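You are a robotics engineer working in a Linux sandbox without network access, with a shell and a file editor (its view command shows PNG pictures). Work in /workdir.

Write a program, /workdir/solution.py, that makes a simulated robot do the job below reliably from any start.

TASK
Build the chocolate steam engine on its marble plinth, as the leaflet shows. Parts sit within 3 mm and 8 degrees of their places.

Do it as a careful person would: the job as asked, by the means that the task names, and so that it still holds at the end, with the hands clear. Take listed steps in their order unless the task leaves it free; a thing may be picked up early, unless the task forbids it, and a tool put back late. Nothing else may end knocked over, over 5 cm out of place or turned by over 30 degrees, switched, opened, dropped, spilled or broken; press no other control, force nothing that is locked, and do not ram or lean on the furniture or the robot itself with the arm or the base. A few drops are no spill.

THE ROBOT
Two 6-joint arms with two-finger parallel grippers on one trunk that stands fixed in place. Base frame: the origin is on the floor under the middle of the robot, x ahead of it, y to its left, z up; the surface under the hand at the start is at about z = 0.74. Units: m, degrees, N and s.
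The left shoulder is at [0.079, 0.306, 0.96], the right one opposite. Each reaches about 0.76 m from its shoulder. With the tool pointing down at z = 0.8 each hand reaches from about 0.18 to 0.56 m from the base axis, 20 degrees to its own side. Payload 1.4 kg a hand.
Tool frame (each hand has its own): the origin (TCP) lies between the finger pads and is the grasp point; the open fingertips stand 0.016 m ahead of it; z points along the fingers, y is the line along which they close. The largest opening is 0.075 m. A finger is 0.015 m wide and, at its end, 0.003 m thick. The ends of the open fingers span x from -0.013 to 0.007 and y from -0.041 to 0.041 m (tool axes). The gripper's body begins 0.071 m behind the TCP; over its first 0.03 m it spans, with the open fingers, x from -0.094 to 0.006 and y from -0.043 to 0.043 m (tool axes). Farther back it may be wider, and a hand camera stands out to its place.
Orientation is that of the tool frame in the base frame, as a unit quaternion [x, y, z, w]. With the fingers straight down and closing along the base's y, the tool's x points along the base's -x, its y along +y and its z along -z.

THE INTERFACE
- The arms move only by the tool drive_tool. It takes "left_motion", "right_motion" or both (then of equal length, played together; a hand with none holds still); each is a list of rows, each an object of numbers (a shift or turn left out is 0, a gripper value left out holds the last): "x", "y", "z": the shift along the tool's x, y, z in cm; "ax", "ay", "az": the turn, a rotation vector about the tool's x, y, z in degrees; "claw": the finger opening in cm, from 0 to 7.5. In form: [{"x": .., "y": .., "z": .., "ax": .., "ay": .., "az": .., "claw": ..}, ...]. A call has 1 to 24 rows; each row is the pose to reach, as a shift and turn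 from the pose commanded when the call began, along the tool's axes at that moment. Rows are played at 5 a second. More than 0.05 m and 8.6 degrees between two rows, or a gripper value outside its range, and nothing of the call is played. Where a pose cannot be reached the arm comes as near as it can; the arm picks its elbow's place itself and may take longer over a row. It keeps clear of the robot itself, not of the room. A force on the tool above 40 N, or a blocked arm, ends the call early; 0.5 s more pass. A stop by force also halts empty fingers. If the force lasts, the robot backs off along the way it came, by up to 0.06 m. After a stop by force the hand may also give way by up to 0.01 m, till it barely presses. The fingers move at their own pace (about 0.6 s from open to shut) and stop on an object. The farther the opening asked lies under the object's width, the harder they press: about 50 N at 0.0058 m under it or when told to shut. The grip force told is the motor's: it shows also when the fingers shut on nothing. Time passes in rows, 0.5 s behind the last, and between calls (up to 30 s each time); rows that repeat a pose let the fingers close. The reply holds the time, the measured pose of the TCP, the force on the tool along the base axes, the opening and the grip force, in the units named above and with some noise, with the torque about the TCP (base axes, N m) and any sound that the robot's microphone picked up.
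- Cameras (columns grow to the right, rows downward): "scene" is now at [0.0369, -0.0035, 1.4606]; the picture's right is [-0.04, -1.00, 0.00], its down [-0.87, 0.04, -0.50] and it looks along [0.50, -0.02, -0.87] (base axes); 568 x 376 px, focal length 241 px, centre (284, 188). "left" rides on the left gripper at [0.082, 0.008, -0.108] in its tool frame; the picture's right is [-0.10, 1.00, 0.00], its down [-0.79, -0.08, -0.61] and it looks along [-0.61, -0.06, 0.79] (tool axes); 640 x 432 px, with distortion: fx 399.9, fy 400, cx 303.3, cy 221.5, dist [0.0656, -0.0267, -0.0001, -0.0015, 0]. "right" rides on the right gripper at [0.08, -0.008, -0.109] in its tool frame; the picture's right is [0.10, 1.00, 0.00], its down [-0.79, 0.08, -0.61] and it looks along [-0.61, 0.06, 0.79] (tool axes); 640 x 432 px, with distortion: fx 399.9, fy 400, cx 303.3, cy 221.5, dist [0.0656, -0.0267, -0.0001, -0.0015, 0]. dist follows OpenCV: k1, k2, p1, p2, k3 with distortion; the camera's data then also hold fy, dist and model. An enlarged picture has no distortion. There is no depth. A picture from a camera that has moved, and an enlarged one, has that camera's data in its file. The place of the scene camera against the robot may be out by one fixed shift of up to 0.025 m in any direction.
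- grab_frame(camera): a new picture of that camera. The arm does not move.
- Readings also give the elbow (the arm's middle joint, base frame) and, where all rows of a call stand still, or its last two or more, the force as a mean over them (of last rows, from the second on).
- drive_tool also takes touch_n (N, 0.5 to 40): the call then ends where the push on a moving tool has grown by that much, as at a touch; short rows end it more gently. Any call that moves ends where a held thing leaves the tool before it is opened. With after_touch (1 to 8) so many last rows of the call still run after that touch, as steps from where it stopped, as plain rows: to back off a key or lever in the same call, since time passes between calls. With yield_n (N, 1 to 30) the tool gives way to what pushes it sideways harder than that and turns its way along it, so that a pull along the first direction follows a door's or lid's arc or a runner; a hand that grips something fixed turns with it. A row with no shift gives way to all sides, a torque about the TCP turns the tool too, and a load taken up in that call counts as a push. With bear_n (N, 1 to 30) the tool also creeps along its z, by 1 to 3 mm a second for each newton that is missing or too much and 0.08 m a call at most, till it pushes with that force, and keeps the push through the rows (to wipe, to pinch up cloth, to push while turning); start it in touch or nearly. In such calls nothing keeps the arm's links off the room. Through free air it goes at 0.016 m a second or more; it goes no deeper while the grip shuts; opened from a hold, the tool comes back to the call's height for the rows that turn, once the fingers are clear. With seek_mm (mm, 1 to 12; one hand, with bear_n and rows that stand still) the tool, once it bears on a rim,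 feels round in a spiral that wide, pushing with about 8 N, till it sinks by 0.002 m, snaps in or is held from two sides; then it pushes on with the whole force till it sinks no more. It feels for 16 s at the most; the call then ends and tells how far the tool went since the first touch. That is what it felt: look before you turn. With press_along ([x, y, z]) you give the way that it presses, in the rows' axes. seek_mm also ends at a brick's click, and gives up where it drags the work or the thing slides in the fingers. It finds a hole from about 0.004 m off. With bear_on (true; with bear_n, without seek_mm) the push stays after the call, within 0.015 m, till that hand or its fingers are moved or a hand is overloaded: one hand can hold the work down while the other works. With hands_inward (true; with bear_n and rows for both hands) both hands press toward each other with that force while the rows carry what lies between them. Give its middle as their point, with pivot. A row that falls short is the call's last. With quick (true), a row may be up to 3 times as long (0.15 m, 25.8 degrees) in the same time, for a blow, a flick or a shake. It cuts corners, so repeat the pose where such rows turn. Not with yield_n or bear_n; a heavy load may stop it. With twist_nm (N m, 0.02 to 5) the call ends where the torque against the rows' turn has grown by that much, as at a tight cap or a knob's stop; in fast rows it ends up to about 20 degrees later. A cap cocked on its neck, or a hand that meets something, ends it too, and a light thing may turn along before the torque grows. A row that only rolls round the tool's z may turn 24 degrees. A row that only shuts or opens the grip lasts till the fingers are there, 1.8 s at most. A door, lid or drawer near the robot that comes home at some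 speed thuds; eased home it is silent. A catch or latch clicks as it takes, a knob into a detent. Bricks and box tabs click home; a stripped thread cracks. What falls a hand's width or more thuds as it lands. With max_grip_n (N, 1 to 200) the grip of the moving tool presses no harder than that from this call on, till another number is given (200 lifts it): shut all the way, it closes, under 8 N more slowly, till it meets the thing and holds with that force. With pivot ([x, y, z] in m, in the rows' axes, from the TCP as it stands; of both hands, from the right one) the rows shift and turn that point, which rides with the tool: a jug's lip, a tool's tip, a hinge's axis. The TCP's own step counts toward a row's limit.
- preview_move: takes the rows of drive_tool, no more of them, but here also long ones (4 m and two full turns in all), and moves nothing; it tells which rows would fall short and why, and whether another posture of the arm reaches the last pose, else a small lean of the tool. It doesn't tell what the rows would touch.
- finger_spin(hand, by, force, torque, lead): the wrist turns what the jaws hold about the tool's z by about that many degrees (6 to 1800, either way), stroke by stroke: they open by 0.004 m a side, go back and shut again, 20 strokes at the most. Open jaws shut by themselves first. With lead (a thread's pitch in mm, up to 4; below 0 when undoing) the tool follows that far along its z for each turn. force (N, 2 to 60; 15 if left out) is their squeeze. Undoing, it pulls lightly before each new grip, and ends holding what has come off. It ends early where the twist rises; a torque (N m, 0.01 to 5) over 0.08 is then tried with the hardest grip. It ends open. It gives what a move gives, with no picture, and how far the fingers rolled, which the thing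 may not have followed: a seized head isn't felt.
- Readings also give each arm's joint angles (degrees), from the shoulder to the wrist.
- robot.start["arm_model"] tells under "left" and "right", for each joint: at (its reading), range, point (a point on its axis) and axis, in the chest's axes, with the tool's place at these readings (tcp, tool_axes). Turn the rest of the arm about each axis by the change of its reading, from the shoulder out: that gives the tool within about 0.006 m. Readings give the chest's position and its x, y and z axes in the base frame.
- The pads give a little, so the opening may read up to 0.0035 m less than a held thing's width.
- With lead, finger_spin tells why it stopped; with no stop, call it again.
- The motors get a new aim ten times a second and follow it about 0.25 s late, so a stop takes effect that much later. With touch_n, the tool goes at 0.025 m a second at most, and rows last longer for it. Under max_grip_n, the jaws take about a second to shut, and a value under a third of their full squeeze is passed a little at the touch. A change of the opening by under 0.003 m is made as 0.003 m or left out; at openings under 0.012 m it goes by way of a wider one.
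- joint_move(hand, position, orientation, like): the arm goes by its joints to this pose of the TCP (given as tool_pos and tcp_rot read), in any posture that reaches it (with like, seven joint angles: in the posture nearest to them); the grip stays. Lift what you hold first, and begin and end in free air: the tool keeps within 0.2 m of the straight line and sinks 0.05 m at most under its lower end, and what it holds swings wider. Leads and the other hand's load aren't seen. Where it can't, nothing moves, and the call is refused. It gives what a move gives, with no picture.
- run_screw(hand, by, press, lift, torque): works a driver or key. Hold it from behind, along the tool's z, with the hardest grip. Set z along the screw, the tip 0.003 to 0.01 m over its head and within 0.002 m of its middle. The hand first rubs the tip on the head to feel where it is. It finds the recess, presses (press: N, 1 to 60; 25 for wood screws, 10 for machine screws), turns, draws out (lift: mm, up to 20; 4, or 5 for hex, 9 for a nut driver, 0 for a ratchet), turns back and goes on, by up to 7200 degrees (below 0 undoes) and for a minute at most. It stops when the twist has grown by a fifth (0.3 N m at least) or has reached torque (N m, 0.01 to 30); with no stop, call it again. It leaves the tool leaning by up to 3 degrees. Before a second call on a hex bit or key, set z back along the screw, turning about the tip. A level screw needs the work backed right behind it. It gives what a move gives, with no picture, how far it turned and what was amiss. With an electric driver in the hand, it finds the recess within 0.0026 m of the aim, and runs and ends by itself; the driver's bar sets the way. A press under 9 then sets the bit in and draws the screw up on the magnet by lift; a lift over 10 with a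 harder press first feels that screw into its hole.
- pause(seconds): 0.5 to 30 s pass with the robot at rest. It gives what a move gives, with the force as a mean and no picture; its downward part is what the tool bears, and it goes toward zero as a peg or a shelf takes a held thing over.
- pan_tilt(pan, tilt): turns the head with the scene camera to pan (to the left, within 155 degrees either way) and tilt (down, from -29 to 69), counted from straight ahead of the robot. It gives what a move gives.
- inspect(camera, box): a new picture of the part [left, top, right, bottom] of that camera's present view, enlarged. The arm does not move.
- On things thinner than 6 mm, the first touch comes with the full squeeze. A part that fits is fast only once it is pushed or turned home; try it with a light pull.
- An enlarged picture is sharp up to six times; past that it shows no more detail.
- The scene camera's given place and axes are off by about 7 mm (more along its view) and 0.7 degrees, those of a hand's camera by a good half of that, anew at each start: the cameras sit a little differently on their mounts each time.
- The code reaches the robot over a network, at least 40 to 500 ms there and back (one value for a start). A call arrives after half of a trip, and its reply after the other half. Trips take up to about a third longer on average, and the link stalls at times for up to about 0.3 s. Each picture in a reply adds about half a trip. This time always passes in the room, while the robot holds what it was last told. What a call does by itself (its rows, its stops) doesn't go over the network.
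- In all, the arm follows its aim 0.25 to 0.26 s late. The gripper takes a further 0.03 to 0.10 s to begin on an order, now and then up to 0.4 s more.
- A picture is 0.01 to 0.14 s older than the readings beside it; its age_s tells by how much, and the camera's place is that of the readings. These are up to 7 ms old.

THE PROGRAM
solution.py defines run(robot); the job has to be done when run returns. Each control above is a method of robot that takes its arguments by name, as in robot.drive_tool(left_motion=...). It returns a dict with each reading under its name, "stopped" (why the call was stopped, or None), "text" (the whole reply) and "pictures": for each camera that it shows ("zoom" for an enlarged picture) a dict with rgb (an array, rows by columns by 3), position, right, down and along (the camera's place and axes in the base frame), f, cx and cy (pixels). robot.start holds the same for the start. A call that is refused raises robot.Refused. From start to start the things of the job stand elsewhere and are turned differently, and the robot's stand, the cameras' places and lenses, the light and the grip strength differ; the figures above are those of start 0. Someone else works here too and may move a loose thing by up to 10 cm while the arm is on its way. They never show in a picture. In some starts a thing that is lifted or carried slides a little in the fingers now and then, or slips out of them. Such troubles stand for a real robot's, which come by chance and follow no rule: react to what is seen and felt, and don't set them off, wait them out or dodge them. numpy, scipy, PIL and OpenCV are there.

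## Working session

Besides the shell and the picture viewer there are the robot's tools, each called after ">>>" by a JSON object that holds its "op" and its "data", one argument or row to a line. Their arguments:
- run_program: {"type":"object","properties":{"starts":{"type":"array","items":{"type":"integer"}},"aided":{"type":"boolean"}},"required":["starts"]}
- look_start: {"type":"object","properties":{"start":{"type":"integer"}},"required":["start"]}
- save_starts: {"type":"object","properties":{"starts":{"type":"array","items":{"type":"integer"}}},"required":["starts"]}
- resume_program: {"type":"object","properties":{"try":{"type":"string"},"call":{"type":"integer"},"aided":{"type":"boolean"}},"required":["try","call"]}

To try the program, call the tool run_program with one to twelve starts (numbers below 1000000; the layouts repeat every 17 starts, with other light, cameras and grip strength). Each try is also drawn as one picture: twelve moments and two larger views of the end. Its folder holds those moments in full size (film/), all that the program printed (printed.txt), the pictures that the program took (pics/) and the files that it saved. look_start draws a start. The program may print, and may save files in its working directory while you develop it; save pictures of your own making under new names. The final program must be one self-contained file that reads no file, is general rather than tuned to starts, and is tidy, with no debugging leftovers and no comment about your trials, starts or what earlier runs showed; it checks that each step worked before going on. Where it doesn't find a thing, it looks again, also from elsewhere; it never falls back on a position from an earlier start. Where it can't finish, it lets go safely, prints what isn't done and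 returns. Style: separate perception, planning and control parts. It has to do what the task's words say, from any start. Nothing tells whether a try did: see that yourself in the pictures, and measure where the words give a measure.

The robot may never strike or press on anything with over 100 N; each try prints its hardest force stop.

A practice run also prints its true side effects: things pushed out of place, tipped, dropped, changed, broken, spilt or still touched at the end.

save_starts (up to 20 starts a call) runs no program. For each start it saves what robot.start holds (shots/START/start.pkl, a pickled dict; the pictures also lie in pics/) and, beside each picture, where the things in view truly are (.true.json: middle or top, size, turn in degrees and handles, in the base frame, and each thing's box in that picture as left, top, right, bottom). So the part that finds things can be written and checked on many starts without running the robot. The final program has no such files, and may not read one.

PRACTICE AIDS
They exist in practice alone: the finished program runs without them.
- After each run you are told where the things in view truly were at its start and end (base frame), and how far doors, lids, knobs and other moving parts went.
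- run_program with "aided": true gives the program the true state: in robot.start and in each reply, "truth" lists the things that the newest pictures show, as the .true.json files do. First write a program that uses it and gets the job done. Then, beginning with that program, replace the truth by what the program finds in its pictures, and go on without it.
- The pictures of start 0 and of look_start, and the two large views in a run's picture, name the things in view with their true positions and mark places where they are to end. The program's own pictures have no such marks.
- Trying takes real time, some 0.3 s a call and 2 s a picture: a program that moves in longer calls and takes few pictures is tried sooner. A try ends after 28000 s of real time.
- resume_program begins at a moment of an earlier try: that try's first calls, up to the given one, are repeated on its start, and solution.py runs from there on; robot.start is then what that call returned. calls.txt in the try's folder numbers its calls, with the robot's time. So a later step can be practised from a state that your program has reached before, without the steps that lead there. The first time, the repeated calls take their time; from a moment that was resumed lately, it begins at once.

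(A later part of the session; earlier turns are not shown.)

```bash
cd /workdir && cat src/40_catalogue.py src/50_pictures.py
```

```text
# ======================================================================================
# Catalogue: the parts, where the leaflet puts them, and the hand
# (lengths in mm; x runs from the engine's front to its rear, z is up)
# ======================================================================================

TABLE_Z, BOARD_HEIGHT = 0.74, 6 * MM
BOTH = (-1, 1)


def peg(x, foot, top, radius):
    return turned([(foot, radius), (top - 1.6, radius), (top, radius - 1.6)], CREAM, (x, 0, 0), n=16)


def mirrored(side, a, b):
    return sorted((side * a, side * b))


def plinth_shape():
    pieces = [block(span(0, 250), span(0, 109.8), (0, 17.8), WHITE), block((108.8, 118.1), span(0, 59.3), (26, 40), RED)]
    pieces += [block(span(30.17 * (k - 3.5), 11.4), span(0, 80), (17.8, 20.8), MILK) for k in range(8)]
    pieces += [block(span(0, 236.2), span(22.6 * s, 7.4), (20.8, 24.9), DARK) for s in BOTH]
    for x in (slot + 8.4 * s for slot in AXLES for s in BOTH):
        outline = [(17.8, x - 3.15), (43.2, x - 3.15), (46.9, x), (43.2, x + 3.15), (17.8, x + 3.15)]
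        pieces.append(prism(outline, span(0, 34.5), 1, DARK))
    for x in PILLARS:
        pieces += [block(span(x, 15.7), span(0, 27.7), (17.8, 61), DARK), peg(x, 61, 69, 4.3)]
    return Shape(pieces)


def wheelset_shape():
    pieces = [turned([(-18.8, 4.3), (18.8, 4.3)], DARK, axis=1, n=16)]
    for s in BOTH:
        pieces += [turned([(18.8 * s, 17), (25.2 * s, 17)], RED, axis=1, n=32),
                   turned([(25.2 * s, 4.9), (25.6 * s, 4.9)], GOLD, axis=1, n=12)]
    return Shape(pieces, Y)


def footplate_shape():
    pads = [((-67.7, -40.5), span(0, 22.3)), ((-20.4, 6.8), span(0, 22.3)), ((26.4, 37), (8, 19.65)),
            ((37, 59.4), span(0, 39.3)), ((71, 95.1), span(0, 45.3))]
    pieces = [block((-98.8, 101), span(0, 54), (0, 8.9), DARK), block((-101.1, -98.8), span(0, 54), (0, 8.9), RED),
              peg(-89.6, 8.9, 18, 3.7)]
    return Shape(pieces + [block(x, y, (8.9, 15.1), CREAM, bevel=1.5) for x, y in pads])


def boiler_shape():
    axis = dict(at=(0, 0, 26.3), axis=0, n=32)
    pieces = [turned([(-46, 19.7), (-44.8, 20.95), (44.8, 20.95), (46, 19.7)], MILK, **axis),
              turned([(-46.9, 16.9), (-45, 16.9)], DARK, **axis), block((-42.3, 41.2), span(0, 30.8), (0, 11.5), MILK)]
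    pieces += [turned([(x - 1.55, 21.25), (x + 1.55, 21.25)], GOLD, **axis) for x in (-18, 12.2, 41.3)]
    for x in BOILER_PEGS:
        pieces += [turned([(40, 9.5), (48, 9.5)], MILK, (x, 0, 0), n=16), peg(x, 48, 57, 3.7)]
    return Shape(pieces)


def walls(length, width, thickness, heights, material):
    x, y = length / 2, width / 2
    return [piece for s in BOTH for piece in (block(mirrored(s, x - thickness, x), (-y, y), heights, material),
                                              block((-x, x), mirrored(s, y - thickness, y), heights, material))]


def cab_shape():
    pieces = walls(42.2, 48.2, 3.75, (0, 29.9), RED) + walls(42.2, 48.2, 3.75, (47.3, 56), RED)
    for s, t in itertools.product(BOTH, BOTH):
        pieces += [block(mirrored(s, 17.35, 21.1), mirrored(t, 14.4, 24.1), (29.9, 47.3), RED),
                   block(mirrored(s, 12.4, 21.1), mirrored(t, 20.35, 24.1), (29.9, 47.3), RED)]
    return Shape(pieces)


def bunker_shape():
    return Shape(walls(32.1, 53.1, 3.25, (0, 24), MILK) + [block(span(0, 31), span(0, 52), (7, 13), MILK),
                                                             block(span(0, 31), span(0, 2.4), (13, 19.4), MILK)])


def roof_shape():
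    arch = [(-27, 5.8), (27, 5.8), (27, 11), (15.3, 15.8), (0, 17.9), (-15.3, 15.8), (-27, 11)]
    return Shape([prism(arch, span(0, 48), 0, CREAM), block(span(0, 33), span(0, 38.8), (0, 5.8), CREAM)])


def leaflet_shape():
    return Shape([prism([(0, 0), (267, 154), (267, 157), (0, 3)], span(0, 432), 1, WHITE)])


def turns_about(axis, count):
    return pose(rot(np.arange(count)[:, None] * 2 * np.pi / count * axis))


@dataclass(eq=False)
class Kind:
    """A sort of part. A pinch is (point, closing axis, width, cost).

    It can be put down with any of downs pointing down, and may also come to lie with one of perches so.
    """
    name: str
    shape: Shape
    symmetries: np.ndarray
    downs: list
    pinches: list
    grip_n: float = 10
    weight_n: float = 0.1
    enough_support: float = 0.6
    perches: tuple = ()

    def nearest_twin(self, T, other):
        """Of the poses in which the part looks as it does at T, the one that is turned least from the other."""
        twins, axis = T @ self.symmetries, self.shape.spin_axis
        twin = twins[pose_gap(twins, other)[1].argmin()]
        if axis is None:
            return twin
        return pose(turn_between(other[:3, :3] @ axis, twin[:3, :3] @ axis) @ other[:3, :3], twin[:3, 3])

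    def misfit(self, T, goal):
        """How far the part's middle at T is from where it is at the goal, and how far it is visibly turned."""
        offset = apply(T, self.shape.centre) - apply(goal, self.shape.centre)
        return offset, pose_gap(self.nearest_twin(T, goal), goal)[1]

    def rests(self, downs, step):
        """For each way down, its poses of rest over the origin of a level floor, at distinct headings a step apart."""
        for down in downs:
            R = turn_between(down, -Z)
            middle = R @ self.shape.centre
            rest = pose(R, [-middle[0], -middle[1], -(self.shape.corners @ R[2]).min()])
            keeps_level = np.sum(self.symmetries[:, :3, :3] @ R[2] @ R[2] > 0.999)
            yield pose(rot(np.arange(0, 2 * np.pi / keeps_level - 1e-6, step)[:, None] * Z)) @ rest


def both_ways(pinches):
    return [(point, s * axis, width, cost) for point, axis, width, cost in pinches for s in BOTH]


def round_peg(point, width, cost):
    return [(point, axis, width, cost) for axis in turns_about(Z, 12)[:6, :3, 1]]


def box_pinches(length, width, heights):
    """Across the middle of a box at these (height, cost), and near its upper corners."""
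    top = max(heights)[0] + 2
    return ([((0, 0, z), axis, size, cost) for axis, size in ((X, length), (Y, width)) for z, cost in heights]
            + [((s * (length / 2 - 6), 0, top), Y, width, 2) for s in BOTH]
            + [((0, s * (width / 2 - 6), top), X, length, 2) for s in BOTH])


def round_kind(name, profiles, material, downs, pinches, slants=(), grip_n=8):
    """A turned part. A pinch is (height, width, cost); slants are the angles from upright at which it may perch."""
    shape = Shape([turned(profile, material) for profile in profiles], Z)
    length = shape.high[2] / MM
    pinches = [((0, 0, height), Y, width, cost) for height, width, cost in pinches]
    return Kind(name, shape, turns_about(Z, 24), downs, pinches + both_ways([((0, 0, length / 2), Z, length, 3)]), grip_n,
                perches=[rot(slant * DEG * Y) @ -Z for slant in slants])


AXLES, PILLARS, BOILER_PEGS = (-56.2, -8.1, 56.2), (-32.3, 26), (-32.5, -2.35, 26.85)
ONCE, TWICE = turns_about(Z, 1), turns_about(Z, 2)
LEAFLET = Kind("leaflet", leaflet_shape(), ONCE, [-Z], [], enough_support=0.3)
BOARD = Kind("board", Shape([block(span(0, 270), span(0, 250), (0, 6), WHITE)]), TWICE, [-Z], [])
PLINTH = Kind("plinth", plinth_shape(), ONCE, [-Z], both_ways(
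    [((x, 0, 54), axis, width, 0) for x in PILLARS for axis, width in ((X, 15.7), (Y, 27.7))]), 40)
WHEELSET = Kind("wheelset", wheelset_shape(), (TWICE[:, None] @ turns_about(Y, 24)).reshape(-1, 4, 4), [-Z, Y],
                [((0, 0, 0), Y, 51.2, 0), ((0, 21.8, 0), X, 34, 1), ((0, 0, 0), X, 8.4, 1)])
FOOTPLATE = Kind("footplate", footplate_shape(), ONCE, [-Z, Z, Y, -Y], both_ways(
    [((2 + x, 0, 6), Y, 54, (x / 18) ** 2) for x in (0, -15, 15, -30, 30, -60, 60)]
    + [((-6.8, 0, z), X, 27.2, 3) for z in (12.6, 13.6)] + [((0, 0, 12.6), Y, 22.3, 4)]), 25, 1.4)
BOILER = Kind("boiler", boiler_shape(), ONCE, [-Z, X, -X, (0, 1, -0.26), (0, -1, -0.26)], both_ways(
    [((x, 0, 26.3), Y, 42, (x / 14) ** 2) for x in (0, -12, 12, -28, 28)]
    + [((0, 0, 26.3), rot(a * DEG * X) @ Y, 42, (a / 20) ** 2) for a in (-30, -15, 15, 30)]
    + [((-2.3, 0, 28.4), Z, 56.9, 3)] + round_peg((-2.3, 0, 53), 7.3, 4)), 25, 0.9)
CAB = Kind("cab", cab_shape(), TWICE, [-Z, Z, X, Y], box_pinches(42.2, 48.2, [(10, 0.5), (26, 0), (50, 0.5)])
           + [((s * 11, 22.2, 52), t * Y, 3.8, 4) for s in BOTH for t in BOTH]
           + [((19.2, s * 14, 52), t * X, 3.8, 4) for s in BOTH for t in BOTH], 12, 0.3)
BUNKER = Kind("bunker", bunker_shape(), TWICE, [-Z, Z, X, Y], box_pinches(32.1, 53.1, [(12, 0), (18, 0.3)]), 12, 0.2)
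ROOF = Kind("roof", roof_shape(), TWICE, [-Z, Z, X],
            [((0, y, z), X, 48, (y / 12) ** 2) for y, z in ((0, 12.5), (-12, 12), (12, 12), (-20, 11), (20, 11))]
            + [((x, 0, 9), Y, 54, 1 + (x / 14) ** 2) for x in (0, -18, 18)], 12, 0.25)
FUNNEL = round_kind("funnel", [[(0, 8.9), (22, 8.9)], [(22, 8.9), (31.5, 12.65), (37.1, 13.05)]], DARK,
                    [-Z, Z, (1, 0, -0.125)], [(33, 25.8, 0), (12, 17.8, 0)])
STEAM_DOME = round_kind("steam dome", [[(0, 11.5), (12.75, 11.5), (18.1, 9.5), (20.65, 6.3), (22, 1.8)]], GOLD,
                        [-Z, X], [(8, 23, 0), (11, 23, 1)], (110, 141, 165))
SAND_DOME = round_kind("sand dome", [[(0, 9), (13.1, 9), (17, 5.1)]], CREAM, [-Z, Z, X], [(8, 18, 0), (11, 18, 1)], (135,))
LAMP = round_kind("lamp", [[(0, 8), (15.8, 8), (21, 4.05)]], YELLOW, [-Z, Z, X], [(10, 16, 0), (13.5, 16, 0.7)], (127,))
TRUFFLE = round_kind("truffle", [[(0, 8.3), (2, 9.9), (15.5, 9.9), (21, 7.6), (22.7, 5.5), (24, 2.4)]], DARK, [-Z, X],
                     [(12, 20, 0), (16, 20, 0.3)], (113, 141, 180), 5)


@dataclass(eq=False)
class Seat:
    """Where a part goes on its carrier, and how far above that it first meets what guides it.

    slides are heights from which it may go home by itself where the fingers have no room; play is its room sideways;
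    tight is an axis along which it fits so closely that the fingers should centre it.
    """
    kind: Kind
    carrier: Kind
    place: tuple
    entry: float
    slides: tuple = ()
    play: float = 1.2
    tight: tuple = (0, 0, 0)


STEPS = [[Seat(WHEELSET, PLINTH, (x, 0, 42), 20, tight=(0, 1, 0)) for x in AXLES],
         [Seat(FOOTPLATE, PLINTH, (-4.1, 0, 61), 8)],
         [Seat(BOILER, FOOTPLATE, (-29.85, 0, 8.9), 6.5)],
         [Seat(BUNKER, FOOTPLATE, (83.1, 0, 8.9), 6.5), Seat(CAB, FOOTPLATE, (43, 0, 8.9), 6.5)],
         [Seat(LAMP, FOOTPLATE, (-89.6, 0, 8.9), 9.1, (4, 7))]
         + [Seat(kind, BOILER, (x, 0, 48), 9, (5,)) for kind, x in zip((FUNNEL, STEAM_DOME, SAND_DOME), BOILER_PEGS)],
         [Seat(TRUFFLE, BUNKER, (0, 12.3 * s, 13), 11, (3, 6, 9, 12, 15), 3) for s in BOTH],
         [Seat(ROOF, CAB, (0, 0, 50.2), 6)]]
SEATS = [seat for step in STEPS for seat in step]


@dataclass(eq=False)
class Thing(Body):
    """A body of a known kind; seat is where it sits on the engine, if it does."""
    kind: Kind = None
    seat: Seat = None

    def at(self, T, spread=None):
        return Thing(T, self.shape, spread, self.kind)


# Sections of a finger across the tool's z: z, least and greatest x, inner and outer face from the pad
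FINGER = np.array([(16, -1, 4.4, 0, 2.9), (13, -6.9, 6, 0, 2.7), (0, -18.3, 6, 0, 5), (-10, -26.4, 6, 0.4, 6.7),
                   (-16, -31.4, 6, 0.7, 8.4), (-22, -36.1, 6, 0.9, 11.1), (-35, -52.4, 6, 2.8, 16.5),
                   (-46, -94, 6, 3, 26), (-62, -94, 6, 3.5, 28)])
CAMERA_MOUNTS = {"left": ((80, 7.8, -108.5), (-0.098, 0.995, 0), (-0.609, -0.0595, 0.791)),
                 "right": ((80, -7.8, -109.5), (0.098, 0.995, 0), (-0.609, 0.0595, 0.791))}


def camera_pose(position, right, along):
    along = unit(along)
    down = unit(np.cross(along, right))
    return pose(np.stack([np.cross(down, along), down, along], 1), position)


def nominal_mount(side):
    position, right, along = CAMERA_MOUNTS[side]
    return camera_pose(np.array(position) * MM, right, along)


def finger_shapes(gap):
    """The tips, and the roots with the palm, of the two fingers at that opening (in m), in the tool frame."""
    tips, roots = [], [block((-95, 8), span(0, 140), (-85, -58), GREY)]
    for s in BOTH:
        rings = [rectangle((x0, x1), mirrored(s, gap / MM / 2 + inner, gap / MM / 2 + outer), z)
                 for z, x0, x1, inner, outer in FINGER]
        for k in range(len(rings) - 1):
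            (tips if k < 6 else roots).append(Piece(rings[k:k + 2], GREY))
    return Shape(tips), Shape(roots)


def hand_balls(gap):
    """Balls (x, y, z, radius) that fill the hand at that opening (in m), with some spare away from the fingertips."""
    balls = []
    for z in (14.6, 12, 8, 4, 0, -5, -10, -16, -24, -35, -48):
        x0, x1, inner, outer = [np.interp(-z, -FINGER[:, 0], column) for column in FINGER.T[1:]]
        radius = (outer - inner) / 2
        for x in np.linspace(x0 + radius, x1 - radius, int((x1 - x0) / max(4.5, 1.6 * radius)) + 1):
            balls += [(x, s * (gap / MM / 2 + inner + radius), z, radius) for s in BOTH]
    half = max(34, gap / MM / 2 + 20)
    balls += [(x, y, -73, 16) for x in np.linspace(-84, -5, 5) for y in np.linspace(-half, half, 6)]
    balls += [(-44, 0, z, 34) for z in (-105, -130, -155)] + [(-44, 0, -185, 50)]
    balls += [(x, 0, -122, 9) for x in (0, 18, 36, 54, 70)]
    for side in SIDES:
        corners = np.array(list(itertools.product(BOTH, BOTH, BOTH))) * 7 - 13 * Z
        balls += [(*corner, 7) for corner in apply(nominal_mount(side), corners * MM) / MM]
    return np.array(balls) * MM


TRUNK = Body(np.eye(4), Shape([block((-300, 175), span(0, 850), (500, 900), GREY)]
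                              + [turned([(900, 70), (1030, 70)], GREY, (60, y, 0), n=12) for y in (-300, 300)]
                              + [turned([(900, 60), (1500, 60)], GREY, n=12)]))


# ======================================================================================
# Perception: pictures and their colours
# ======================================================================================

# For each material from TABLE to GREY: mean, standard deviation and correlations of its colour
# features (log red/green, log blue/green, log brightness), counted from those of the lit table top
COLOURS = np.array([
    [(0.002, -0.002, -0.14), (0.014, 0.014, 0.17), (-0.12, -0.17, 0.29)],
    [(0.124, -0.121, 0.13), (0.017, 0.018, 0.21), (-0.43, -0.43, 0.44)],
    [(0.341, -0.193, -1.25), (0.104, 0.065, 0.31), (-0.80, -0.65, 0.60)],
    [(0.511, -0.390, -0.97), (0.070, 0.088, 0.23), (-0.91, -0.39, 0.41)],
    [(1.026, -0.199, -0.90), (0.211, 0.081, 0.25), (-0.78, -0.32, 0.21)],
    [(0.162, -0.273, 0.13), (0.030, 0.029, 0.19), (-0.77, -0.51, 0.60)],
    [(0.337, -0.831, -0.62), (0.053, 0.113, 0.19), (-0.84, 0.19, -0.07)],
    [(0.283, -1.141, -0.32), (0.019, 0.228, 0.15), (-0.62, -0.23, -0.10)],
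    [(0.087, -0.077, -0.91), (0.037, 0.037, 0.37), (-0.73, -0.35, 0.29)]])
WHITE_OVER_TABLE = np.array([0.128, -0.126, 0.33])
WHITENING = [np.linalg.inv(np.linalg.cholesky(np.outer(sd, sd) * [[1, a, b], [a, 1, c], [b, c, 1]])).astype(np.float32)
             for _, sd, (a, b, c) in COLOURS]


def colour_features(rgb):
    return np.log(np.maximum(rgb, 0) + 4) @ np.float32([[1, 0, 1 / 3], [-1, -1, 1 / 3], [0, 1, 1 / 3]])


def table_tint(rgb):
    """The hue that a camera gives the table top, the bluest large surface in its picture."""
    features = colour_features(cv2.blur(rgb, (5, 5))[::5, ::5]).reshape(-1, 3)
    hues = features[(features[:, 2] > np.log(80)) & (features[:, 2] < np.log(235)), :2]
    blueness = hues[:, 1] - hues[:, 0]
    tint = np.median(hues[blueness >= np.percentile(blueness, 70)], 0)
    for _ in range(3):
        apart = np.linalg.norm(hues - tint, axis=1)
        tint = np.median(hues[apart <= max(0.04, apart.min())], 0)
    return tint


def table_brightness(rgb, tint):
    """How bright the lit table top comes out at this picture's exposure."""
    features = colour_features(cv2.blur(rgb, (5, 5))[::5, ::5]).reshape(-1, 3)
    features = np.vstack([features, features - WHITE_OVER_TABLE])
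    usable = (np.linalg.norm(features[:, :2] - tint, axis=1) < 0.04) & (features[:, 2] > np.log(50))
    return np.percentile(features[usable, 2], 70) if usable.sum() > 50 else np.log(150)


def stitch(whole, details, scale):
    """The whole picture at a larger scale, with enlarged parts of it laid in at the same exposure."""
    rgb = cv2.resize(whole["rgb"].astype(np.float32), None, fx=scale, fy=scale, interpolation=cv2.INTER_CUBIC)
    f, centre = whole["f"] * scale, np.array([whole["cx"], whole["cy"]]) * scale
    for detail in details:
        k = f / detail["f"]
        warp = np.column_stack([k * np.eye(2), centre - k * np.array([detail["cx"], detail["cy"]]) + (k - 1) / 2])
        unclipped = 255 * (detail["rgb"].max(-1) < 253).astype(np.uint8)
        part, inside = [cv2.warpAffine(image, warp, rgb.shape[1::-1]) for image in (detail["rgb"], unclipped)]
        inside = inside == 255
        if inside.any():
            rgb[inside] = part[inside] * (rgb[inside].mean() / part[inside].mean())
    return rgb, f, centre


class View:
    """A picture without distortion, taken by a camera body; riders are bodies given in the camera's frame."""

    def __init__(self, rgb, f, centre, camera, tint, riders=()):
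        self.smooth = cv2.GaussianBlur(rgb, (0, 0), 0.7)
        self.f, self.middle, self.size = f, centre - 0.5, np.array(rgb.shape[1::-1])
        self.camera, self.riders = camera, list(riders)
        self.table_colour = np.float32([*tint, table_brightness(rgb, tint)])
        self.charts = {}

    @property
    def eye(self):
        return self.camera.pose[:3, 3]

    def local(self, points):
        return apply(inv(self.camera.pose), points)

    def pixels(self, local):
        return local[..., :2] / np.maximum(local[..., 2:], 1e-3) * self.f + self.middle

    def project(self, points):
        return self.pixels(self.local(points))

    def rays(self, pixels):
        local = np.concatenate([(pixels - self.middle) / self.f, np.ones_like(pixels[..., :1])], -1)
        return unit(local) @ self.camera.pose[:3, :3].T

    def at_height(self, pixels, z):
        rays = self.rays(pixels)
        return self.eye + rays * (z - self.eye[2]) / np.minimum(rays[..., 2:], -0.05)

    def holds(self, pixels, margin=0.0):
        return np.all((pixels >= margin) & (pixels <= self.size - 1 - margin), -1)

    def may_show(self, body):
        local = self.local(body.corners)
        pixels = self.pixels(local)
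        return local[:, 2].max() > 0.01 and (pixels.max(0) > 0).all() and (pixels.min(0) < self.size).all()

    def placed_riders(self):
        return [Body(self.camera.pose @ rider.pose, rider.shape) for rider in self.riders]

    def cast(self, pixels, bodies):
        return Hits(self.eye, self.rays(pixels), bodies)

    def colours(self, pixels):
        return cv2.remap(self.smooth, pixels.astype(np.float32), None, cv2.INTER_LINEAR,
                         borderMode=cv2.BORDER_REPLICATE)

    def likeness(self, rgb):
        """How well each material explains these colours, from 0 to 1 for the best one."""
        features = colour_features(rgb) - self.table_colour
        odds = np.zeros(rgb.shape[:-1] + (UNKNOWN + 1,), np.float32)
        for material, whiten in enumerate(WHITENING):
            apart = (features - np.float32(COLOURS[material, 0])) @ whiten.T
            odds[..., material] = np.sqrt(np.linalg.det(whiten)) * (1 + np.sum(apart ** 2, -1) / 4) ** -1.75
        return odds / odds.max(-1, keepdims=True)

    def chart(self, stride):
        """The likeness of the materials on a coarser grid."""
        if stride not in self.charts:
            cells = self.size // stride
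            whole_cells = self.smooth[:cells[1] * stride, :cells[0] * stride]
            self.charts[stride] = self.likeness(cv2.resize(whole_cells, tuple(cells), interpolation=cv2.INTER_AREA))
        return self.charts[stride]

    def covered(self, bodies, stride):
        """Which cells of that grid lie within the outline of the bodies."""
        mask = np.zeros(self.size[::-1] // stride, np.uint8)
        for body in bodies:
            to_camera = inv(self.camera.pose) @ body.pose
            for piece in body.shape.pieces:
                local = apply(to_camera, piece.corners)
                if local[:, 2].max() > 0.01:
                    cells = np.clip((self.pixels(local) + 0.5) / stride - 0.5, -2e4, 2e4)
                    cv2.fillConvexPoly(mask, cv2.convexHull(np.round(cells).astype(np.int32)), 1)
        return mask > 0


class Template:
    """The materials that some bodies should show on a view's coarse grid."""

    def __init__(self, view, bodies, stride, margin=0):
        cells = np.vstack([view.project(body.corners) for body in bodies]) / stride
        limits = -margin, view.size // stride + margin
        self.low = np.clip(np.floor(cells.min(0)), limits[0], limits[1] - 1).astype(int)
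        self.high = np.clip(np.ceil(cells.max(0)), self.low + 1, limits[1]).astype(int)
        grid = np.stack(np.meshgrid(*[np.arange(a, b) for a, b in zip(self.low, self.high)]), -1)
        hits = view.cast((grid.reshape(-1, 2) + 0.5) * stride - 0.5, bodies)
        self.material = hits.material.reshape(grid.shape[:2])
        self.areas = np.bincount(hits.material, minlength=UNKNOWN + 1)[:UNKNOWN]
        self.stride = stride

    def slide(self, gain, window):
        """The best sum of gain over the template, shifted by up to window cells, and that shift in pixels."""
        low, high = self.low - window, self.high + window
        patch = np.zeros((high[1] - low[1], high[0] - low[0], gain.shape[2]), np.float32)
        (x0, y0), (x1, y1) = np.clip([low, high], 0, gain.shape[1::-1])
        patch[y0 - low[1]:y1 - low[1], x0 - low[0]:x1 - low[0]] = gain[y0:y1, x0:x1]
        offsets = np.arange(-window, window + 1)
        score = -1e-3 * np.hypot(offsets, offsets[:, None])
        for material in np.flatnonzero(self.areas):
            score += cv2.matchTemplate(np.ascontiguousarray(patch[..., material]),
                                       (self.material == material).astype(np.float32), cv2.TM_CCORR)
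        row, column = np.unravel_index(score.argmax(), score.shape)
        return score[row, column], np.array([offsets[column], offsets[row]]) * self.stride


def gain_chart(view, stride, hiding):
    """What each cell says for (1) or against (-1) each material; cells behind these bodies say nothing."""
    return (2 * view.chart(stride) - 1) * ~view.covered(hiding + view.placed_riders(), stride)[..., None]


def stride_for(view, body):
    """A grid on which the body is some twenty cells across."""
    across = 2 * body.shape.radius * view.f / np.linalg.norm(body.centre - view.eye)
    return int(2 ** np.clip(np.round(np.log2(across / 30)), 1, 3))
```

```bash
cd /workdir && cat src/52_fitting.py src/54_finding.py
```

```text
# ======================================================================================
# Perception: fitting poses to the edges in a picture
# ======================================================================================

SIZE_DOUBT = 0.2 * MM


class Edges:
    """Points on the edges of one body that a view should show, with the picture's edges found near them.

    swell holds the shares by which the body looks larger than its model along its three axes.
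    """

    def __init__(self, view, body, bodies, reach, swell=0.0, most=300):
        self.view, self.body, self.swell = view, body, swell
        self._sample(bodies + view.placed_riders(), most)
        if len(self.points):
            self._search(int(min(reach * np.median(self.per_metre), 40)) + 3)

    def _sample(self, bodies, most):
        view, shape = self.view, self.body.shape
        to_camera = inv(view.camera.pose) @ self.body.pose
        eye = inv(to_camera)[:3, 3]
        facing = np.einsum("ekj,ej->ek", shape.edge_normals, eye - shape.edge_ends[:, 0]) > 0
        ends = apply(to_camera, shape.edge_ends)
        ends = ends[((facing[:, 0] != facing[:, 1]) | (facing[:, 0] & shape.edge_sharp)) & (ends[..., 2].min(1) > 0.02)]
        run = np.diff(view.pixels(ends), axis=1)[:, 0]
        length = np.linalg.norm(run, axis=1)
        total = np.cumsum(length)
        marks = np.arange(1.5, length.sum(), 3.0)
        which = np.searchsorted(total, marks)
        share = np.stack([total[which] - marks, length[which] - total[which] + marks], 1) / ends[which, :, 2]
        local = np.einsum("ek,ekj->ej", share / share.sum(1, keepdims=True), ends[which])
        keep = np.flatnonzero(view.holds(view.pixels(local), 6))
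        keep = keep[::len(keep) // (3 * most) + 1]
        depth = np.linalg.norm(local, axis=1)
        keep = keep[view.cast(view.pixels(local[keep]), bodies).nearness * (depth[keep] - 0.3 * MM) < 1]
        pixels, normals = view.pixels(local[keep]), unit(run[which[keep]]) @ np.array([[0, 1], [-1, 0]])
        beside = np.maximum(1.5, 0.4 * MM * view.f / local[keep, 2:])
        one, other = [view.cast(pixels + s * beside * normals, bodies) for s in BOTH]
        own = bodies.index(self.body)
        covered = [(h.owner != own) & (h.nearness * (depth[keep] - 3 * MM) > 1) for h in (one, other)]
        differs = (one.material != other.material) | (np.sum(one.normal * other.normal, 1) < 0.76)
        good = differs & ((one.owner == own) | (other.owner == own)) & ~covered[0] & ~covered[1]
        keep = keep[good]
        self.points, self.pixels, self.normals = apply(inv(to_camera), local[keep]), pixels[good], normals[good]
        self.materials = np.stack([one.material[good], other.material[good]], 1)
        self.clear = self.materials[:, 0] != self.materials[:, 1]
        self.per_metre = view.f / local[keep, 2]

    def _search(self, reach):
        across = np.arange(-reach - 3, reach + 4)
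        line = self.pixels[:, None] + across[:, None] * self.normals[:, None]
        tangent = self.normals[:, None, ::-1] * (1, -1)
        profile = sum(self.view.colours(line + s * tangent) for s in (-1.2, 0, 1.2)) / 3
        slope = np.linalg.norm(profile[:, 2:] - profile[:, :-2], axis=-1)
        before, here, after = slope[:, 1:-3], slope[:, 2:-2], slope[:, 3:-1]
        peak = (here > before) & (here >= after) & (here > 3) & self.view.holds(line[:, 3:-3], 4)
        self.offsets = across[3:-3] + 0.5 * (before - after) / np.minimum(before - 2 * here + after, -1e-6) * peak
        self.strength = peak * here ** 2 / (here ** 2 + 10 ** 2) * self._plausible(profile)

    def _plausible(self, profile):
        """How well the colours on both sides of each place on the profiles suit the materials expected there."""
        like = np.take_along_axis(self.view.likeness(profile), self.materials[:, None], -1)
        before, after = like[:, :-6], like[:, 6:]
        change = np.maximum(before[..., 0] - after[..., 0], after[..., 1] - before[..., 1])
        crease = 0.4 * np.minimum(before[..., 0], after[..., 0])
        return 0.1 + 0.9 * np.where(self.clear[:, None], np.clip(2 * change, 0, 1), crease)

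    def match(self, width):
        """Camera-frame points, their distance in pixels to the best edge within about width (m), and its weight."""
        points = self.points + self.swell * (self.points - self.body.shape.centre)
        local = apply(inv(self.view.camera.pose) @ self.body.pose, points)
        miss = np.sum((self.view.pixels(local) - self.pixels) * self.normals, 1)[:, None] - self.offsets
        weight = self.strength * np.exp(-0.5 * (miss / np.maximum(width * self.per_metre, 1.2)[:, None]) ** 2)
        best = weight.argmax(1)[:, None]
        return local, np.take_along_axis(miss, best, 1)[:, 0], np.take_along_axis(weight, best, 1)[:, 0]

    def linearise(self, width):
        """Weighted residuals, and their derivatives by a step of the camera, one of the body, and its swell."""
        local, miss, weight = self.match(width)
        pull = np.column_stack([self.normals, -np.sum(self.normals * local[:, :2], 1) / local[:, 2]])
        pull *= self.per_metre[:, None]
        on_body = pull @ self.view.camera.pose[:3, :3].T @ self.body.pose[:3, :3]
        columns = np.column_stack([miss, -pull, -np.cross(local, pull), on_body, np.cross(self.points, on_body),
                                   on_body * (self.points - self.body.shape.centre)])
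        weight = weight / (1 + (width * self.per_metre) ** 2)
        if width > 1.5 * MM:
            weight = weight * np.where(self.clear, 1, 0.3)
        return np.split(columns * np.sqrt(weight)[:, None], [1, 7, 13], 1)

    def support(self):
        """The share of the edges between two materials that the picture confirms, and their number."""
        if not self.clear.any():
            return 0.0, 0
        return float(np.minimum(2 * self.match(0.5 * MM)[2][self.clear], 1).mean()), int(self.clear.sum())

    def crease_support(self):
        """How many more of the edges within one material the picture confirms than not, as a share of all edges."""
        if not len(self.points):
            return 0.0
        return float(np.sum(np.minimum(8 * self.match(0.5 * MM)[2][~self.clear], 2) - 1) / len(self.points))


def spin_lock(shape):
    """Information that keeps a fit from turning a round shape about its own axis."""
    axis = np.r_[0, 0, 0, shape.spin_axis] if shape and shape.spin_axis is not None else np.zeros(6)
    return np.outer(axis, axis) / (0.2 * DEG) ** 2


class Fit:
    """Moves the free bodies or camera, against their priors, till the measured bodies' edges lie on the view's.

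    The priors are the poses and spreads that the free bodies have; guesses may give other poses to begin from.
    """

    def __init__(self, view, bodies, measured, free, guesses=(), reaches=(6 * MM, 2.5 * MM, 1.2 * MM)):
        self.priors = {b: (b.pose, np.linalg.inv(b.spread) + spin_lock(b.shape)) for b in free}
        self.slots = {b: slice(6 * i, 6 * i + 6) for i, b in enumerate(free)}
        self.swells = np.zeros((len(measured), 3))
        self.firmness = np.ravel([(body.shape.high - body.shape.centre) / SIZE_DOUBT for body in measured]) ** 2
        for body, guess in guesses:
            body.pose = guess
        for reach in reaches:
            self.edges = {b: Edges(view, b, bodies, reach, swell) for b, swell in zip(measured, self.swells)}
            for width in np.geomspace(reach / 2, reach / 4, 4):
                self._step(width)

    def _step(self, width):
        poses = 6 * len(self.slots)
        H = np.diag(np.r_[np.zeros(poses), self.firmness])
        g = np.r_[np.zeros(poses), self.firmness * self.swells.ravel()]
        for body, (mean, information) in self.priors.items():
            H[self.slots[body], self.slots[body]] = information
            g[self.slots[body]] = information @ pose_step(inv(mean) @ body.pose)
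        for k, edges in enumerate(self.edges.values()):
            if len(edges.points):
                miss, *blocks = edges.linearise(width)
                J = np.zeros((len(miss), len(g)))
                swell = slice(poses + 3 * k, poses + 3 * k + 3)
                for slot, columns in zip((self.slots.get(edges.view.camera), self.slots.get(edges.body), swell), blocks):
                    if slot:
                        J[:, slot] = columns
                H, g = H + J.T @ J, g + J.T @ miss[:, 0]
        self.covariance = np.linalg.inv(H)
        steps = -self.covariance @ g
        for body, slot in self.slots.items():
            body.pose = body.pose @ step_pose(steps[slot])
        self.swells += steps[poses:].reshape(-1, 3)
        for edges, swell in zip(self.edges.values(), self.swells):
            edges.swell = swell

    def strain(self):
        """How far the poses and sizes have had to leave their priors, as a sum of squared standard deviations."""
        steps = [(pose_step(inv(mean) @ body.pose), information) for body, (mean, information) in self.priors.items()]
        return sum(step @ information @ step for step, information in steps) + self.firmness @ self.swells.ravel() ** 2

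    def spread(self, body):
        return self.covariance[self.slots[body], self.slots[body]]

    def support(self, body):
        return self.edges[body].support()

    def overall_support(self, bodies):
        """The share of these bodies' edges that the picture confirms, and their number."""
        shares, counts = np.transpose([(0, 0)] + [self.support(body) for body in bodies if body in self.edges])
        return shares @ counts / (counts.sum() + 10), counts.sum()

    def undo(self, bodies):
        for body in bodies:
            body.pose = self.priors[body][0]


def colour_shift(view, bodies, distance, window):
    """The shift across the line of sight, up to window at that distance, that best lays the bodies on their colours."""
    per_metre = view.f / distance
    stride = int(2 ** np.clip(np.round(np.log2(1.2 * MM * per_metre)), 1, 3))
    cells = int(window * per_metre / stride) + 1
    pixels = Template(view, bodies, stride, cells).slide(gain_chart(view, stride, []), cells)[1]
    return shift(view.camera.pose[:3, :2] @ pixels / per_metre)


# ======================================================================================
# Perception: finding things that lie on the table
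# ======================================================================================

def floor_height(points, things):
    """Height of the table or board under these points."""
    on_board = np.zeros(points.shape[:-1], bool)
    for board in (t for t in things if t.kind is BOARD):
        on_board |= np.all(np.abs(apply(inv(board.pose), points)[..., :2]) < board.shape.high[:2], -1)
    return TABLE_Z + BOARD_HEIGHT * on_board


def is_aloft(thing):
    """Whether a part lies on the engine rather than on the table."""
    return thing.corners[:, 2].min() > TABLE_Z + 12 * MM


def level_spread(T, across, up, tilt, turn):
    """Covariance, in the axes of pose T, from standard deviations along and about the room's axes."""
    return spread_seen_from(pose(T[:3, :3]), spread_of((across, across, up), (tilt, tilt, turn)))


def resting_spread(thing, across, turn, doubt=0.0, tilt=5 * DEG):
    """A fixture lies flat on the table; a part may lean on a rib or on the edge of a board."""
    if thing.kind.pinches:
        return level_spread(thing.pose, across, 1.5 * MM + doubt, min(tilt, 3 * MM / thing.shape.radius), turn)
    return level_spread(thing.pose, across, 0.2 * MM + doubt, 0.1 * DEG + doubt, turn)


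def leaning(T, shape, things):
    """The pose that a part takes when let down from a level pose onto the table and the boards."""
    middle = apply(T, shape.centre)
    points = apply(T, shape.surface_points(3 * MM))
    floor = floor_height(points, things)
    if np.ptp(floor) == 0:
        return shift((floor - points[:, 2]).max() * Z) @ T
    rise, *slopes = linprog([1, 0, 0], -np.column_stack([np.ones(len(points)), (points - middle)[:, :2]]) / MM,
                            (points[:, 2] - floor) / MM, bounds=[(None, None)] + [(-0.3, 0.3)] * 2).x
    return pose(turn_between(Z, [-slopes[0], -slopes[1], 1]), middle + rise * Z) @ shift(-middle) @ T


def table_outline(view, stride):
    """Which cells of a coarse grid lie within the outline of the table top."""
    top = cv2.morphologyEx((view.chart(8)[..., TABLE] > 0.9).astype(np.uint8), cv2.MORPH_OPEN, np.ones((3, 3)))
    count, labels, stats, _ = cv2.connectedComponentsWithStats(top)
    mask = np.zeros(view.size[::-1] // stride, np.uint8)
    if count > 1:
        cells = np.argwhere(labels == 1 + stats[1:, cv2.CC_STAT_AREA].argmax())[:, ::-1]
        cv2.fillConvexPoly(mask, cv2.convexHull(((cells + 0.5) * 8 / stride).astype(np.int32)), 1)
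    return mask > 0


def credit(fit, thing):
    """How well a fit bears a thing out, as a factor of about 1 at best."""
    return fit.support(thing)[0] ** 2 * (1 + 0.4 * fit.edges[thing].crease_support()) / (1 + fit.strain() / 50)


class Finder:
    """Looks through one view for a thing of some kind that the known things don't account for."""

    def __init__(self, view, kind, known, on_table=False):
        self.view, self.kind, self.known = view, kind, [t for t in known if view.may_show(t)]
        self.rests = np.concatenate(list(kind.rests([*kind.downs, *kind.perches], 15 * DEG)))
        self.sample = self._laid(self.rests[0], view.middle)
        self.stride = stride_for(view, self.sample)
        hiding = [t for t in self.known if t.kind is not BOARD or kind is BOARD]
        self.gain = gain_chart(view, self.stride, hiding)
        if on_table:
            self.gain *= table_outline(view, self.stride)[..., None]

    def _laid(self, rest, pixel):
        """A thing resting so, with its middle at that pixel."""
        height = apply(rest, self.kind.shape.centre)[2]
        floor = floor_height(self.view.at_height(pixel, TABLE_Z + height), self.known)
        floor = floor if self.kind.pinches else TABLE_Z
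        middle = self.view.at_height(pixel, floor + height)
        return Thing(shift(middle - height * Z) @ rest, self.kind.shape, kind=self.kind)

    def spots(self, most=6):
        """Pixels round which the mix of colours is most like the kind's."""
        areas = Template(self.view, [self.sample], self.stride, 50).areas
        blur = 0.5 * np.sqrt(areas.sum() / np.pi)
        heat = sum(np.minimum(cv2.GaussianBlur(np.maximum(self.gain[..., m], 0), (0, 0), blur), areas[m] / areas.sum())
                   for m in np.flatnonzero(areas))
        spots, least = [], max(0.15, 0.4 * heat.max())
        while len(spots) < most and heat.max() > least:
            row, column = np.unravel_index(heat.argmax(), heat.shape)
            spots.append((np.array([column, row]) + 0.5) * self.stride)
            cv2.circle(heat, (int(column), int(row)), int(3 * blur), 0, -1)
        return spots

    def _slid(self, rest, pixel, share):
        template = Template(self.view, [self._laid(rest, pixel)], self.stride, 20)
        score, offset = template.slide(self.gain, int(share * max(template.material.shape)) + 1)
        return score, rest, pixel + offset

    def _guesses(self, spot, most):
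        """The few distinct poses of rest near that pixel whose colours match best."""
        trials = sorted((self._slid(rest, spot, 0.4) for rest in self.rests), key=lambda t: -t[0])
        trials = sorted((self._slid(rest, pixel, 0.15) for _, rest, pixel in trials[:6 * most]), key=lambda t: -t[0])
        guesses = []
        for score, rest, pixel in trials:
            thing = self._laid(rest, pixel)
            fresh = all(self.kind.misfit(other.pose, thing.pose)[1] > 35 * DEG for other in guesses)
            upright = rest[2, 2] > 0.9 and self.kind.shape.spin_axis is not None
            if fresh and score > 0.5 * trials[0][0] > 0 and (len(guesses) < most or upright):
                guesses.append(thing)
        return guesses

    def _let_down(self, thing):
        """The part, leaning on what is under it, with its middle at the same pixel."""
        if self.kind.pinches:
            pixel = self.view.project(thing.centre)
            thing.pose = leaning(thing.pose, thing.shape, self.known)
            thing.pose = shift(self.view.at_height(pixel, thing.centre[2]) - thing.centre) @ thing.pose
        return thing

    def _rate(self, thing, doubt, reach):
        """Fit the thing to the picture's edges; gives its merit and the share of its edges that were found."""
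        thing.spread = resting_spread(thing, 10 * MM, 15 * DEG, doubt)
        fit = Fit(self.view, self.known + [thing], [thing], [thing], reaches=np.geomspace(reach, 1.5 * MM, 3))
        share, count = fit.support(thing)
        gain = gain_chart(self.view, self.stride, []) if is_aloft(thing) else self.gain
        score = Template(self.view, [thing], self.stride).slide(gain, 0)[0]
        area = score * (self.stride * np.linalg.norm(thing.centre - self.view.eye) / self.view.f) ** 2
        likely = 1 if thing.pose[2, 2] > 0.9 else 0.9 if thing.pose[2, 2] > -0.9 else 0.8
        return (likely * area * credit(fit, thing), share) if count > 12 else (0, 0)

    def candidates(self, spots=None, doubt=0.0, rival=None, most=5):
        """The things, with their merits, that the picture bears out well enough.

        doubt is that of the camera's height; a rival is what is believed to be there, and has the benefit of the doubt.
        """
        reach = max(0.12 * self.kind.shape.radius, 4 * MM)
        things = [self._let_down(thing) for spot in spots or self.spots() for thing in self._guesses(spot, most)]
        rated = [(*self._rate(thing, doubt, reach), thing) for thing in things]
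        if rival:
            twin = rival.at(rival.pose)
            merit, share = self._rate(twin, doubt, 2 * MM)
            rated.append((0.97 * merit, share, twin))
        found = {thing: merit for merit, share, thing in rated if merit > 0 and share > self.kind.enough_support}
        return {thing: merit * (1.1 if rival and alike(thing, rival) else 1) for thing, merit in found.items()}

    def find(self, **options):
        """The thing that the picture bears out best, or None."""
        found = self.candidates(**options)
        return max(found, key=found.get, default=None)


def alike(thing, other):
    """Whether two guesses at a thing's pose are nearly the same."""
    offset, angle = thing.kind.misfit(thing.pose, other.pose)
    return np.linalg.norm(offset) < 0.6 * thing.shape.radius and angle < 25 * DEG
```

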